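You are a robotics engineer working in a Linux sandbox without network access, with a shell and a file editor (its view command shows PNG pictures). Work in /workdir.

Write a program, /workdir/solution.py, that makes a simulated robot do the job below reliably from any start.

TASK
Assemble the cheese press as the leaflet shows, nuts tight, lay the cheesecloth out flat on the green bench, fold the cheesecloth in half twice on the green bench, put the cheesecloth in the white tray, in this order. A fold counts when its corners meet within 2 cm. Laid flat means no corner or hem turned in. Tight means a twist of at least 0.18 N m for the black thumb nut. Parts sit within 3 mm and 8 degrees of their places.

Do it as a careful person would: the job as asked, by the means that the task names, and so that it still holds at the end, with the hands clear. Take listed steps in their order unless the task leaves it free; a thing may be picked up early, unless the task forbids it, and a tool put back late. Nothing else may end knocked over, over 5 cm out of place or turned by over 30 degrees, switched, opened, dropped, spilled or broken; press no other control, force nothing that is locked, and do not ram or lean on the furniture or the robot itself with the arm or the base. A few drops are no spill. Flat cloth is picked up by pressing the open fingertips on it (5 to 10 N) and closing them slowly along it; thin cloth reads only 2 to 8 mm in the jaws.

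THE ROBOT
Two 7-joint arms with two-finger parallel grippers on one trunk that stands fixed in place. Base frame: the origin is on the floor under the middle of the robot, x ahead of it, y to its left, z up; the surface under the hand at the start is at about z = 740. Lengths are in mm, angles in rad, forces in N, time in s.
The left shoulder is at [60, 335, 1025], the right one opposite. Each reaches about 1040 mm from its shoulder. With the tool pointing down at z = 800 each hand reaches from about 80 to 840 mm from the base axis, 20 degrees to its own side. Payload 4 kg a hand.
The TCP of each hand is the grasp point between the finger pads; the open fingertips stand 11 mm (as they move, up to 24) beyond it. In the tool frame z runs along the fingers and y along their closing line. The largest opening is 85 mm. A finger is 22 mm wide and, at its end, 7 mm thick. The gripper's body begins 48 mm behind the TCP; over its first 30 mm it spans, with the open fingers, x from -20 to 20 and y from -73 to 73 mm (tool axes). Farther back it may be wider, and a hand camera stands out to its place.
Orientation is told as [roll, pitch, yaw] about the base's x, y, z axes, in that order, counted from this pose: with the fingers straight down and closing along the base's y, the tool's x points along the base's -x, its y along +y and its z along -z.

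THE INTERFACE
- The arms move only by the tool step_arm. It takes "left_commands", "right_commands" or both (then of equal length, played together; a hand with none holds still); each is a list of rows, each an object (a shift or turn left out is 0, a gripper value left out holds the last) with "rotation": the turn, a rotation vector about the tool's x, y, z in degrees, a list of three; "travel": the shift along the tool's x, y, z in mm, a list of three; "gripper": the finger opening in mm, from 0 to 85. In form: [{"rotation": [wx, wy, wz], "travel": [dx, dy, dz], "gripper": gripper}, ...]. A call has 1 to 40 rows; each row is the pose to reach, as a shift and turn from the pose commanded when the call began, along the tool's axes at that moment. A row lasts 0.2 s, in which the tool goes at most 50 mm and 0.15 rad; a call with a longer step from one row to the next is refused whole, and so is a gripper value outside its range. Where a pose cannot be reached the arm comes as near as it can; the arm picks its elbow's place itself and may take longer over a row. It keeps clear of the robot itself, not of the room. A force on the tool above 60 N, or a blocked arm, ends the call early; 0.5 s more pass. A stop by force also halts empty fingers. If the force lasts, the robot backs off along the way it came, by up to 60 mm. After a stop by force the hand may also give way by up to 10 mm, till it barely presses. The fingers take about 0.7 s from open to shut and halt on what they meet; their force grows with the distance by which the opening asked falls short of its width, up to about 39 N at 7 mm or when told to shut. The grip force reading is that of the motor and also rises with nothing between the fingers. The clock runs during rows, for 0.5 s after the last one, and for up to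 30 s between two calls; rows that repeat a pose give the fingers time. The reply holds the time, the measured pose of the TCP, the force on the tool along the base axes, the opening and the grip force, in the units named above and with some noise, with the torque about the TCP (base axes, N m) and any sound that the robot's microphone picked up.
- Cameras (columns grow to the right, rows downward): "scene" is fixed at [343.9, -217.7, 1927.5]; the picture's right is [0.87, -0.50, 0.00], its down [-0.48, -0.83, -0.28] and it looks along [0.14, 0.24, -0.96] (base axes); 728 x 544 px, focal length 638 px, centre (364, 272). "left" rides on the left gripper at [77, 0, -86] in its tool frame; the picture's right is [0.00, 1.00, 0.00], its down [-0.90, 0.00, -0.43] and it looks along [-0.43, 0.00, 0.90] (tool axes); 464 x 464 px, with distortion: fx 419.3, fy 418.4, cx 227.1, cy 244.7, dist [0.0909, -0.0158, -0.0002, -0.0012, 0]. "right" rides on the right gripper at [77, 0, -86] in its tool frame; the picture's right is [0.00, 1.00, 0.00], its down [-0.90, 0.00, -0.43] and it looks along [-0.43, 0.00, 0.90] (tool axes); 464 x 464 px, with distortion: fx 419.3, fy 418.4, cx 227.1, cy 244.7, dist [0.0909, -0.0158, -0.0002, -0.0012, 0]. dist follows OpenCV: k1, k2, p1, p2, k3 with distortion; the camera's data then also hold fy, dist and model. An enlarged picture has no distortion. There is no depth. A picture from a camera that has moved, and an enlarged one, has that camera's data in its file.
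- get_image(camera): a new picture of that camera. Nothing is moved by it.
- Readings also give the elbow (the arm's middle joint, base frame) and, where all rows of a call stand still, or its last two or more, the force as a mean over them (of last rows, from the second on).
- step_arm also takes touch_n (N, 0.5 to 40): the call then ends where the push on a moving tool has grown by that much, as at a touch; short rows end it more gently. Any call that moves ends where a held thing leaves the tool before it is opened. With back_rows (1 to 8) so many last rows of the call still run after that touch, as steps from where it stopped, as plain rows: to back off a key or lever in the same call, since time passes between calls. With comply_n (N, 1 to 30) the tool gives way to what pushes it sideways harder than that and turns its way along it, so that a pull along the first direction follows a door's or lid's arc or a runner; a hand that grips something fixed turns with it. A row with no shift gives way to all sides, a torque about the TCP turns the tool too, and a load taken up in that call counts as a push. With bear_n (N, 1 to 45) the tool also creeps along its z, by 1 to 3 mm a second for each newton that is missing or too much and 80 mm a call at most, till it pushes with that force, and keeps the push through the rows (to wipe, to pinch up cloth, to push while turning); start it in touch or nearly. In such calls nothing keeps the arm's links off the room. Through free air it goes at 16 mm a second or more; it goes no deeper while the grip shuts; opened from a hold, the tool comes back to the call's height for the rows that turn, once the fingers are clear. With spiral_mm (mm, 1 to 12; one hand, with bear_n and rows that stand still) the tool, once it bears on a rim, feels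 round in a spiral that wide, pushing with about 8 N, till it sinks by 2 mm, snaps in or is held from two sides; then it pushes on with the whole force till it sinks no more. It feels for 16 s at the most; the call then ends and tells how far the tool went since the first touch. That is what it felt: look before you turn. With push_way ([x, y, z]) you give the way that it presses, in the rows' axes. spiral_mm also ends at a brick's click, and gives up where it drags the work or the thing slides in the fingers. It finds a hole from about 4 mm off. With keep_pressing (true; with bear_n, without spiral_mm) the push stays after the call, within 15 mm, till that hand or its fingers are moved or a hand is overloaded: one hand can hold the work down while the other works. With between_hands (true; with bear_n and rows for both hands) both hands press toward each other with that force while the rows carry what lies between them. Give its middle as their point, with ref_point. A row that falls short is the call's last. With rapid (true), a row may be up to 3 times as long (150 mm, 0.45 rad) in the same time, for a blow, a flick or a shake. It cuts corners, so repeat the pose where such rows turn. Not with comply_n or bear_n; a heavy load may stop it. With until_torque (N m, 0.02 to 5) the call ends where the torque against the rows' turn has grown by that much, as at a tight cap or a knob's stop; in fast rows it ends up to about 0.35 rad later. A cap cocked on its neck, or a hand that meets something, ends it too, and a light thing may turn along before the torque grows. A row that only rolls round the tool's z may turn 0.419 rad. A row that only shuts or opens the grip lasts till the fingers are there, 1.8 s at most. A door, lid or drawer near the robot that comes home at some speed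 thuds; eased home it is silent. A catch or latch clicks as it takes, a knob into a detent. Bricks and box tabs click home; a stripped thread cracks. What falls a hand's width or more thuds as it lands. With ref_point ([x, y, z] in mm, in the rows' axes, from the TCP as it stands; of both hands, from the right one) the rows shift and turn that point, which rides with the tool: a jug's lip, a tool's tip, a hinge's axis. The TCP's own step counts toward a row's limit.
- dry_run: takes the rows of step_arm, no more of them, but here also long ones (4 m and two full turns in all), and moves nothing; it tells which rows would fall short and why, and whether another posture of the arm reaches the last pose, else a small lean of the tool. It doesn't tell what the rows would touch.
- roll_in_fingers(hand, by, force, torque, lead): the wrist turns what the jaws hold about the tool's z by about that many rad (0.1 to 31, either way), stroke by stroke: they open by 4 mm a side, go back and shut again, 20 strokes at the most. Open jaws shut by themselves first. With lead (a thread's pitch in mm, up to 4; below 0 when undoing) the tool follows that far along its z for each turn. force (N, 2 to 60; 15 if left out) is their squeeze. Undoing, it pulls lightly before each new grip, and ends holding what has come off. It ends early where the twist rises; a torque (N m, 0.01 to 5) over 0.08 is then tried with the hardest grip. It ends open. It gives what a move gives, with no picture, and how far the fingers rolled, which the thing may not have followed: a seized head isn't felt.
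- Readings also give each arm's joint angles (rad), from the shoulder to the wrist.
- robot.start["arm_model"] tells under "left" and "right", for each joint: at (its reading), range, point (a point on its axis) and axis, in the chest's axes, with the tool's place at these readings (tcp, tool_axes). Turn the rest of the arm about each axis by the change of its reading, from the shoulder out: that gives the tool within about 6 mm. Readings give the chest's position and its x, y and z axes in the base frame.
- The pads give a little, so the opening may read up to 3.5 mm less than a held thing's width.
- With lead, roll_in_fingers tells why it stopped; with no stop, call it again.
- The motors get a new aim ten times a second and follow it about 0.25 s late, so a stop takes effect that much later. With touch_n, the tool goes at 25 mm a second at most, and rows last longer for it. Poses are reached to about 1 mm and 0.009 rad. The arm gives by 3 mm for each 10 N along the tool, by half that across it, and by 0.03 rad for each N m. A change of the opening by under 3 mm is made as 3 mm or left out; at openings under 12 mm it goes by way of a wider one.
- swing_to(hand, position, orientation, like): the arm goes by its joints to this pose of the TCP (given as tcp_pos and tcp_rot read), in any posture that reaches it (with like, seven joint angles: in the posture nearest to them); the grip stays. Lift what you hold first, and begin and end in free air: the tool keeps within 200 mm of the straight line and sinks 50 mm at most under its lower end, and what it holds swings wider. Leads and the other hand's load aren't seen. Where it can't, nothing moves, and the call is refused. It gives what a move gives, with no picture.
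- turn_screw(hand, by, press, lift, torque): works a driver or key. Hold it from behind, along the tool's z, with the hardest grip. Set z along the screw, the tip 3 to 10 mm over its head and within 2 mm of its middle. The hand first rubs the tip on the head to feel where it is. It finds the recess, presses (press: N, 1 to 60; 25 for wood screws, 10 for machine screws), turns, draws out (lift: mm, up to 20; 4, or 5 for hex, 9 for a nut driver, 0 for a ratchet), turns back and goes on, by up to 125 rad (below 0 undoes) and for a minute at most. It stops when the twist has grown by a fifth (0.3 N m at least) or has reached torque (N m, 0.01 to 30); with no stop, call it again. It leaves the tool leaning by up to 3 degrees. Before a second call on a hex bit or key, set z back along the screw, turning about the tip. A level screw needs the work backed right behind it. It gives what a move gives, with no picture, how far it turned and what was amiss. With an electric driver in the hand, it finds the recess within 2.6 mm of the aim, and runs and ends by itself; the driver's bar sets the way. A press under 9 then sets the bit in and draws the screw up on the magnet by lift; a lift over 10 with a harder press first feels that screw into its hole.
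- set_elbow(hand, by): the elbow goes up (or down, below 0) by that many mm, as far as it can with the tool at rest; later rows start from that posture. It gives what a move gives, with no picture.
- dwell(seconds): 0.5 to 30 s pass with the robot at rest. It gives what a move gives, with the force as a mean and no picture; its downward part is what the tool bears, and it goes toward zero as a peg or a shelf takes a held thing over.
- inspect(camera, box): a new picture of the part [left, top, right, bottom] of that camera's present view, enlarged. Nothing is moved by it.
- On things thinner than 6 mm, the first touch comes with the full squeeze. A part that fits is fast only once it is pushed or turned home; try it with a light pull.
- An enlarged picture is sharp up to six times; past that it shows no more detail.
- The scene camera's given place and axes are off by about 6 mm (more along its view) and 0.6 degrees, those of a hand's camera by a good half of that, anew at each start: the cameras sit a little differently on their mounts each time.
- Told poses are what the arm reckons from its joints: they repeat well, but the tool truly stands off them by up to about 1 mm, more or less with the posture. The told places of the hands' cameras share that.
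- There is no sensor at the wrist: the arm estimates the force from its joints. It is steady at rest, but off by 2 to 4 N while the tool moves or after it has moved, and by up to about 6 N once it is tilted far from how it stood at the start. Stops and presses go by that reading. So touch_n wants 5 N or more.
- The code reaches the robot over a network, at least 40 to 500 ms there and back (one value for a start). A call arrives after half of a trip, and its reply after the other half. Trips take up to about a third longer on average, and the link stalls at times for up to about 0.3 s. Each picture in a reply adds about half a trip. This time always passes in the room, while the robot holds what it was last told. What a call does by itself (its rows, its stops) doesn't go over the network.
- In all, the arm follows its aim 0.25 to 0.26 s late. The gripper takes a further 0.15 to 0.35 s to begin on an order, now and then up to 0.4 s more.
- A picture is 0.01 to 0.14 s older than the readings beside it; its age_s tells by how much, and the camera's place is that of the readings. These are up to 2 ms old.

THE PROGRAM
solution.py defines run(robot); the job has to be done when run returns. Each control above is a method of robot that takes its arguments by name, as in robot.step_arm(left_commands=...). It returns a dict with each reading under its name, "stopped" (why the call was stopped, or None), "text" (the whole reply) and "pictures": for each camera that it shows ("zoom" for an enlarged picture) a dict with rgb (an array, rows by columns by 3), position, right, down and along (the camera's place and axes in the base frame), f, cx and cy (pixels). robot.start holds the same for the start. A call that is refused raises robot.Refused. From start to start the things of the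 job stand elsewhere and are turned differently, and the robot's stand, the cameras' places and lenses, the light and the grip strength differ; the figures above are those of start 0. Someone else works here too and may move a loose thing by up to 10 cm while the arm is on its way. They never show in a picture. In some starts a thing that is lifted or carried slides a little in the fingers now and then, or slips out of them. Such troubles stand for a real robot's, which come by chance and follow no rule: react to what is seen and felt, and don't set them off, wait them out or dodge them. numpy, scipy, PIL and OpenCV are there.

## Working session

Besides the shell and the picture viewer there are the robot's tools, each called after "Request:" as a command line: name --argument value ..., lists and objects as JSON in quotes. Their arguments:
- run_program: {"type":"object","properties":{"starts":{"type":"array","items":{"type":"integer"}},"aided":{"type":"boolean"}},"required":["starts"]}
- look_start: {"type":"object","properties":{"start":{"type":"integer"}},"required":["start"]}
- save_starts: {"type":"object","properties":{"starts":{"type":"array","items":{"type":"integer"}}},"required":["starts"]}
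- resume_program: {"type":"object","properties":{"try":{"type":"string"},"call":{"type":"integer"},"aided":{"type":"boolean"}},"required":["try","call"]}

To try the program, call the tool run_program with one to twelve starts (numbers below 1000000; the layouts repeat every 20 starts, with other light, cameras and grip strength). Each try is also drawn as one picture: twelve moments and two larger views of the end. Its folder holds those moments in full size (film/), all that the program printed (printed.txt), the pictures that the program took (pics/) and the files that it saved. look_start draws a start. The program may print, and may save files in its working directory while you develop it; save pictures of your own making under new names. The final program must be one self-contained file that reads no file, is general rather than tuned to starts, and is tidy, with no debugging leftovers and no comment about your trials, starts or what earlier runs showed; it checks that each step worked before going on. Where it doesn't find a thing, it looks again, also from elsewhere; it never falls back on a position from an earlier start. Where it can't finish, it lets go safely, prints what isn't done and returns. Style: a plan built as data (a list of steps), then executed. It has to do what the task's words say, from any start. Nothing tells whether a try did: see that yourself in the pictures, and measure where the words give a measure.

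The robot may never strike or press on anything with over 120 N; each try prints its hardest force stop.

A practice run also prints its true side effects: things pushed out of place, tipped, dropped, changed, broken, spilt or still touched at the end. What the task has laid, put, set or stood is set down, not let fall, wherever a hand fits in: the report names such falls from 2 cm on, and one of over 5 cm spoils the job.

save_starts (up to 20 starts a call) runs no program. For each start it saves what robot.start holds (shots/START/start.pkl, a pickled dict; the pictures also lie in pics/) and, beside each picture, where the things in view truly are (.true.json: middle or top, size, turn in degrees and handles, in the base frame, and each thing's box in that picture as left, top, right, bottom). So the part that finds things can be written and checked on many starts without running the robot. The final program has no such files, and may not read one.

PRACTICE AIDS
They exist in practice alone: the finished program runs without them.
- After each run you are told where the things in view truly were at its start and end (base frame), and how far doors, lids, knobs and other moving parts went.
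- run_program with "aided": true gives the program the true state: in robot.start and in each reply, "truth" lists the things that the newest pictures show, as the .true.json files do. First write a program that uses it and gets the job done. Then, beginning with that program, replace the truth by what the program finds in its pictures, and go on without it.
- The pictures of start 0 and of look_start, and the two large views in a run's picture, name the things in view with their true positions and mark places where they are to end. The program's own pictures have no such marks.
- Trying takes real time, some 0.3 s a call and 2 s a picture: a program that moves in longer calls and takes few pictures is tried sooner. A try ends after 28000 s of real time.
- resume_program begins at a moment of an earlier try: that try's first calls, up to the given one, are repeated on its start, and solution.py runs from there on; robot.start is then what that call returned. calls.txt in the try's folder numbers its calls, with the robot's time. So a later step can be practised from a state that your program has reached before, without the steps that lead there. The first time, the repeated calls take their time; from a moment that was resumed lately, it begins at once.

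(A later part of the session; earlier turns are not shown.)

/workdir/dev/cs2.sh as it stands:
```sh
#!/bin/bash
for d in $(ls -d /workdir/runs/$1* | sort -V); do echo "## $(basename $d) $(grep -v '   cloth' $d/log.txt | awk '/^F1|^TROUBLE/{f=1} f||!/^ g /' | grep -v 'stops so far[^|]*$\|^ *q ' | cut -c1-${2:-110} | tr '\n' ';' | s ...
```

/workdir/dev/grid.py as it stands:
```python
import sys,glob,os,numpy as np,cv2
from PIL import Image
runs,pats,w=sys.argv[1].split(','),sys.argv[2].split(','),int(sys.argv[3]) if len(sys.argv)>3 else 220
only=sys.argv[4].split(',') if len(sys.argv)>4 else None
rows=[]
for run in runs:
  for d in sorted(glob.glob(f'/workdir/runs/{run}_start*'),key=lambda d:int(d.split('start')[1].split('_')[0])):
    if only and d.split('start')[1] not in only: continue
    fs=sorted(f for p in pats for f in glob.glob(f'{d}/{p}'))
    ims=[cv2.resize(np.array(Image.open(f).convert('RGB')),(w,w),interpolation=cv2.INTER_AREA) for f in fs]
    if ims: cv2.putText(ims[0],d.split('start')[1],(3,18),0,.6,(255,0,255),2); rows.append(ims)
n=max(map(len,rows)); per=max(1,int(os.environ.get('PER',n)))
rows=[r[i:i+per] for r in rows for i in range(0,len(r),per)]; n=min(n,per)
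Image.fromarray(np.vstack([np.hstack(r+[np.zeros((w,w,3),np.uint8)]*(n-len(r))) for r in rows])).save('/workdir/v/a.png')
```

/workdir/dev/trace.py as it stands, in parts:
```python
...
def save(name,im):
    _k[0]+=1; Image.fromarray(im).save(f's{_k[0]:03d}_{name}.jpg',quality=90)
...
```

```bash
cd /workdir; dev/cs2.sh 055 120; ls runs/055_start74; cat runs/055_start74/calls.txt | tail -45 | cut -c1-140
```

```text
## 055_start74 V (('left',16),{},'flip'); b [[1,9]] [[2,-8]];s0 w 310 K2 [-314,148,0] K3 [-310,-133,0]; e 19;s1 w 316 K2 [-319,142,0] K3 [-311,-170,0]; hang x [4,13,-7,2] y [-155,154,150,-153] z [-159,-165,-163,-166];F1 [156,316] miss [1,1,0] [3,5,0]; g 6.8 3.6; g 3.2 2.3; down x [-81,-68,-70,-73] y [102,162,158,117] z [4,1,1,13]; off x [-82,-67,-68,-76] y [130,163,161,143] z [26,1,1,20]; iron x [-75,-64,-65,-73] y [177,173,172,176] z [7,1,1,7];F2 [165,152] SPREAD 12/13 x [-6,5,4,-4] y [2,-1,-2,1] z [7,1,1,7]; b []; g 4.3; g 2.3; h x [-23,-11,-5,-23] y [14,3,29,24] z [48,47,58,52]; g 2.3; laid x [9,54,72,29] y [-62,-93,-56,-43] z [5,5,20,5];TRAY [158,165] SPREAD 69/69 x [-34,18,33,-17] y [-3,-32,7,28] z [5,5,12,5]; 
## 055_start76 V (('left',72),{'single': True},'flip'); b [[1,4]] [[2,-5]];s0 w 309 K2 [-313,149,1] K3 [-309,-135,1]; e 20;s1 w 314 K2 [-320,146,0] K3 [-313,-166,0]; hang x [10,4,-6,1] y [-156,151,152,-153] z [-160,-168,-167,-164];F1 [158,318] miss [3,-1,-1] [4,2,0]; g 3.6; g 3.1; down x [-59,-70,-76,-54] y [87,163,162,150] z [22,1,1,17]; off x [-76,-70,-75,-59] y [139,166,165,157] z [38,1,1,14]; iron x [-79,-70,-74,-58] y [167,178,177,169] z [11,1,1,14]; iron2 x [-80,-67,-71,-55] y [175,184,184,176] z [8,1,1,14];F2 [164,158] SPREAD 25/26 x [-12,1,-3,13] y [-6,5,4,-3] z [8,1,1,14]; b []; g 3.1; g 2.9; h x [-38,-20,-17,-27] y [31,14,15,37] z [70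,54,55,74]; g 2.9; laid x [-59,17,44,-20] y [-58,-112,-83,-33] z [5,5,11,5];TRAY [150,150] SPREAD 112/112 x [-55,26,56,-27] y [-1,-27,-6,35] z [6,5,13,7]; 
## 055_start94 V (('left',42),{},'centre'); b [[2,9]] [[1,-7]];s0 w 309 K2 [-313,154,0] K3 [-310,-129,0]; e 17;s1 w 315 K2 [-320,143,0] K3 [-313,-167,0]; hang x [7,16,3,0] y [-169,137,153,-152] z [-158,-179,-162,-165];F1 [156,327] miss [7,-20,1] [-19,-14,1]; g 11.2 4.8; g 10.9 2.6; down x [-75,-77,-59,-73] y [107,162,175,122] z [16,2,1,40]; off x [-82,-78,-62,-81] y [144,165,179,155] z [19,3,1,9]; iron x [-82,-74,-56,-80] y [174,179,194,169] z [18,3,1,6]; iron2 x [-79,-71,-54,-78] y [179,184,197,174] z [19,3,1,6];F2 [161,160] SPREAD 33/36 x [-8,-1,17,-8] y [-4,0,13,-9] z [19,3,1,6]; b []; g 2.9; g 2.9; h x [-50,-49,-30,-54] y [39,-32,-31,-2] z [56,42,47,59]; g 2.6; laid x [-64,-116,-110,-108] y [75,-16,26,-2] z [5,29,5,22];TRAY [157,130] SPREAD 109/111 x [31,-13,-11,-7] y [59,-40,5,-24] z [5,28,5,22]; 
## 055_start193 V (('right',16),{},'centre'); b [[5,7]] [[-5,-10]];s0 w 310 K2 [-300,133,0] K3 [-309,-134,0]; e 25;s1 w 315 K2 [-313,140,1] K3 [-314,-164,0]; hang x [5,-7,0,-6] y [-154,113,151,-148] z [-159,-162,-158,-167];F1 [153,311] miss [4,1,0] [19,-51,0]; g 2.2 5.9; g 2.2 1.9; down x [-76,-32,-71,-79] y [-165,-56,-117,-164] z [1,14,2,1]; off x [-75,-34,-66,-77] y [-169,-60,-103,-170] z [1,19,3,1]; iron x [-64,-34,-59,-66] y [-193,-83,-127,-194] z [1,20,9,2];F2 [158,149] SPREAD 116/117 x [-10,25,-2,-12] y [-43,65,22,-44] z [1,20,8,2]; b []; g 4.4; g 3.3; h x [-43,-42,-35,-47] y [21,-13,-20,21] z [52,85,67,60]; g 3.3; laid x [-116,-82,-80,-117] y [-30,-49,-70,-27] z [21,9,11,24];TRAY [161,160] SPREAD 56/57 x [-18,17,20,-19] y [13,-4,-25,15] z [22,9,11,24]; 
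## 055_start213 V (('right',16),{},'own'); b [[2,6]] [[0,-5]];s0 w 307 K2 [-310,154,0] K3 [-308,-129,1]; e 18;s1 w 314 K2 [-318,146,0] K3 [-292,-155,0]; hang x [0,2,-9,-5] y [-157,154,150,-150] z [-163,-169,-167,-153];F1 [157,315] miss [-11,-8,-12] [-1,5,-1]; g 8.4 3.7; g 8.1 3.7; down x [-73,-66,-67,-62] y [-154,-120,-119,-147] z [1,5,5,10]; off x [-73,-61,-63,-55] y [-155,-121,-121,-146] z [1,23,24,2]; iron x [-75,-69,-69,-57] y [-166,-154,-158,-155] z [1,18,17,2];F2 [158,154] SPREAD 21/22 x [-7,-2,-2,10] y [-8,4,0,4] z [1,18,17,2]; b [[-1,1],[-13,-4],[-10,-1],[-21,4]]; g 7.1; g 3.1; h x [-89,17,20,22] y [-57,17,12,11] z [12,263,256,235]; g 3.1; laid x [-70,-49,-44,-53] y [-59,-47,-52,-54] z [5,37,31,5];TRAY [152,157] SPREAD 19/29 x [-7,-4,0,12] y [3,1,-7,3] z [6,29,23,5]; 
## 055_start233 V (('right',42),{},'own'); b [[3,5]] [[-1,-6]];s0 w 309 K2 [-311,154,0] K3 [-309,-129,0]; e 16;s1 w 315 K2 [-319,148,0] K3 [-313,-165,0]; hang x [10,5,-4,-11] y [-156,154,150,-152] z [-161,-168,-166,-163];F1 [157,317] miss [1,0,-1] [-1,5,-1]; g 6.5 3.6; g 3.2 3.2; down x [-64,-70,-71,-64] y [-159,-113,-114,-159] z [1,8,9,2]; off x [-61,-70,-71,-62] y [-170,-141,-142,-170] z [1,22,21,1]; iron x [-63,-73,-73,-64] y [-178,-161,-161,-178] z [1,23,18,2]; iron2 x [-60,-71,-71,-61] y [-184,-171,-172,-185] z [1,21,15,2];F2 [161,153] SPREAD 17/26 x [5,-5,-5,4] y [-6,7,6,-7] z [1,21,15,2]; b [[-2,0],[-4,-17],[-3,-16],[0,0]]; g 2.9; g 2.9; h x [-89,11,9,22] y [-33,26,26,14] z [4,274,261,235]; g 2.9; laid x [-99,-59,-62,-48] y [-22,-37,-36,-50] z [5,46,32,7];TRAY [156,158] SPREAD 51/51 x [-24,-1,1,24] y [19,-8,-11,0] z [5,31,19,4]; 
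## 055_start253 V (('right',60),{'single': True},'own'); b [[2,6]] [[-1,-6]];s0 w 309 K2 [-313,149,0] K3 [-307,-136,0]; e 23;s1 w 315 K2 [-319,147,0] K3 [-313,-164,0]; hang x [2,5,1,1] y [-156,154,158,-152] z [-163,-167,-165,-168];F1 [156,318] miss [3,-3,-1] [0,-2,0]; g 4.8; g 1.9; down x [-75,-60,-69,-78] y [-165,-114,-112,-164] z [2,15,13,2]; off x [-76,-48,-72,-79] y [-182,-135,-150,-180] z [1,31,24,2]; iron x [-73,-52,-47,-77] y [-187,-154,-195,-184] z [1,28,12,3]; iron2 x [-71,-54,-46,-75] y [-191,-173,-200,-189] z [1,10,12,2];F2 [156,162] SPREAD 31/33 x [-10,9,14,-14] y [-2,14,-13,1] z [1,10,12,2]; b [[-1,3],[-26,5],[-10,28],[0,-2]]; g 3.1; g 3.1; h x [-91,18,33,14] y [-56,17,10,20] z [3,250,265,235]; g 3.1; laid x [-100,-46,-34,-52] y [-34,-53,-65,-49] z [8,22,38,7];TRAY [148,161] SPREAD 72/72 x [-37,12,25,0] y [17,7,-19,-5] z [7,19,18,5]; 
calls.txt
film
film.png
log.txt
pics
printed.txt
s01_z.png
s02_s.png
s03_z.png
s04_z.png
s05_hg.png
s06_hang.png
s07_z.png
s08_g.png
s09_down.png
s10_off.png
s11_iron.png
s12_z.png
s13_t.png
s14_h.png
s15_laid.png
s16_z.png
solution.py
59 145.3 s inspect
60 151.5 s swing_to
61 155.9 s swing_to
62 157.6 s step_arm
63 159.7 s step_arm
64 161.2 s step_arm
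65 163.8 s step_arm
66 164.0 s get_image
67 167.9 s step_arm
68 169.6 s step_arm
69 169.9 s get_image
70 172.0 s step_arm
71 173.1 s step_arm
72 173.3 s get_image
73 175.0 s step_arm
74 176.6 s step_arm
75 178.1 s step_arm
76 180.6 s step_arm
77 181.7 s step_arm
78 182.0 s get_image
79 184.4 s step_arm
80 191.4 s swing_to
81 196.1 s swing_to
82 196.3 s get_image
83 196.7 s inspect
84 206.1 s swing_to
85 207.8 s step_arm
86 209.3 s step_arm
87 210.8 s step_arm
88 213.6 s step_arm
89 213.8 s get_image
90 222.7 s step_arm
91 224.6 s step_arm
92 227.5 s step_arm
93 227.8 s get_image
94 236.8 s step_arm
95 239.2 s step_arm
96 243.9 s step_arm
97 244.1 s get_image
98 246.2 s step_arm
99 247.7 s step_arm
100 249.0 s step_arm
101 255.9 s swing_to
102 256.1 s get_image
103 256.5 s inspect
```

```bash
cd /workdir; PER=8 python3 dev/grid.py 055 's*_g.png,s*_down.png,s*_off.png,s*_iron.png,s*_t.png,s*_h.png,s*_laid.png' 230 74,213,233,76
```

```text
(no output)
```

View /workdir/v/a.png

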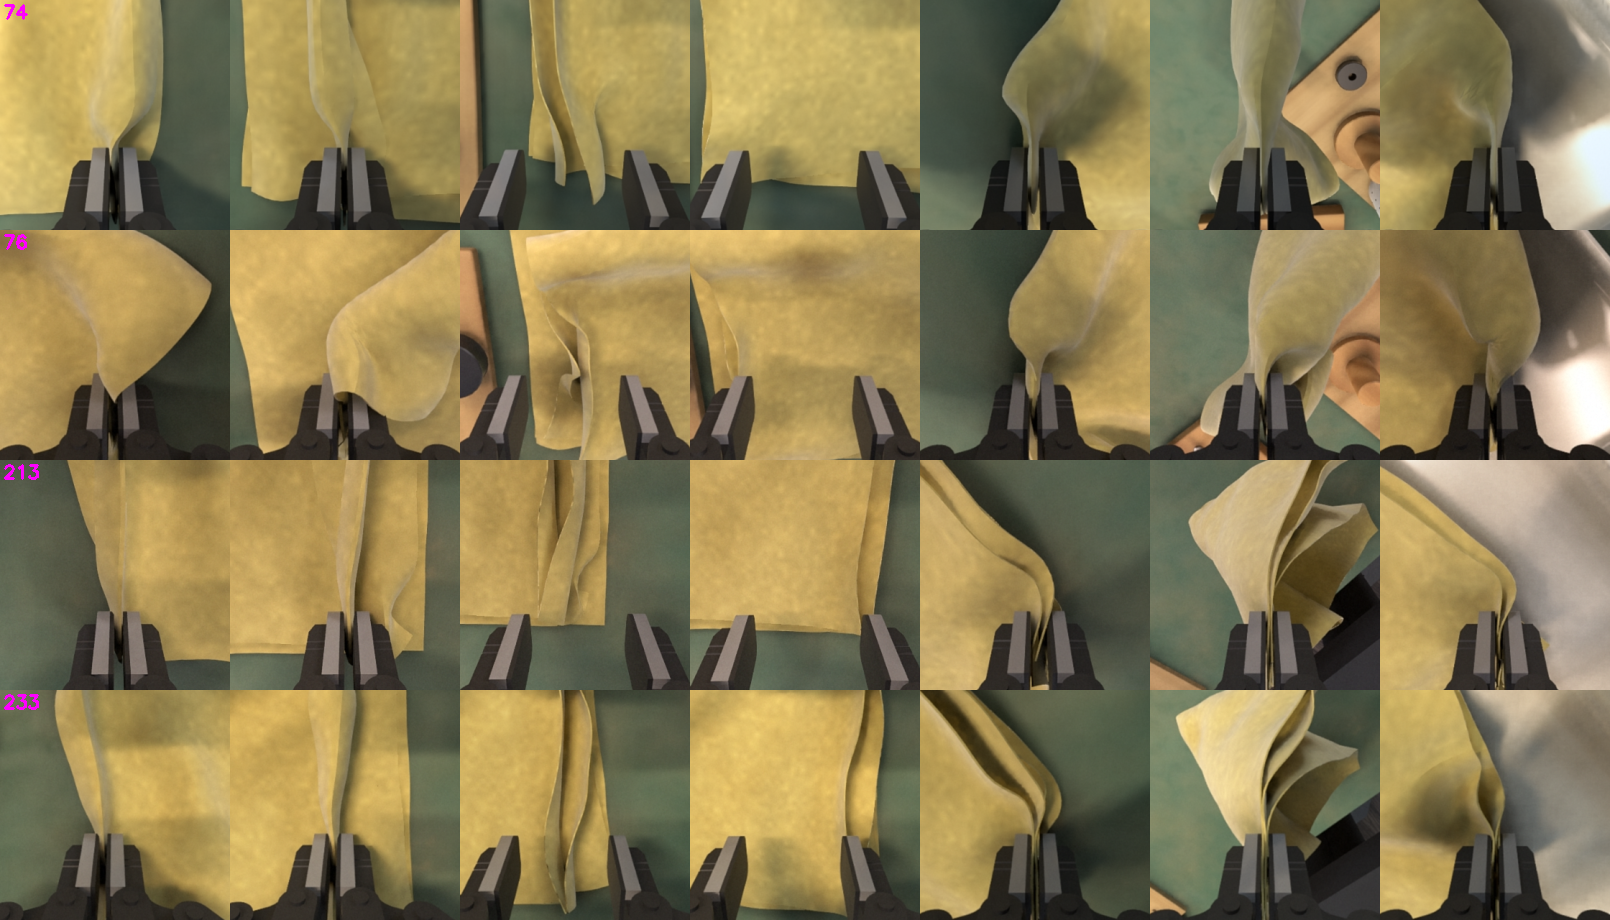

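```bash
cd /workdir; ls shots | head -50 | tr '\n' ' '; python3 - <<'E'
import glob,numpy as np,cv2,pickle
from PIL import Image
ims=[]
for n in range(20):
    S=pickle.load(open(f'shots/{n}/start.pkl','rb')); c=S['pictures']['scene']
    xs,ys=np.meshgrid(np.linspace(950,150,300),np.linspace(650,-600,470),indexing='ij')
    P=np.stack([xs,ys,0*xs+740],-1)-c['position']; z=P@c['along']
    u=np.stack([c['cx']+c['f']*(P@c['right'])/z,c['cy']+c['f']*(P@c['down'])/z],-1).astype(np.float32)
    im=cv2.remap(np.asarray(c['rgb'])[...,:3].copy(),u,None,cv2.INTER_LINEAR); cv2.putText(im,str(n),(3,18),0,.6,(255,0,255),2); ims.append(im)
Image.fromarray(np.vstack([np.hstack(ims[i:i+4]) for i in range(0,20,4)])).save('v/a.png')
E
```

```text
0 1 10 11 12 13 14 15 16 17 18 19 2 3 4 5 6 7 8 9 
```

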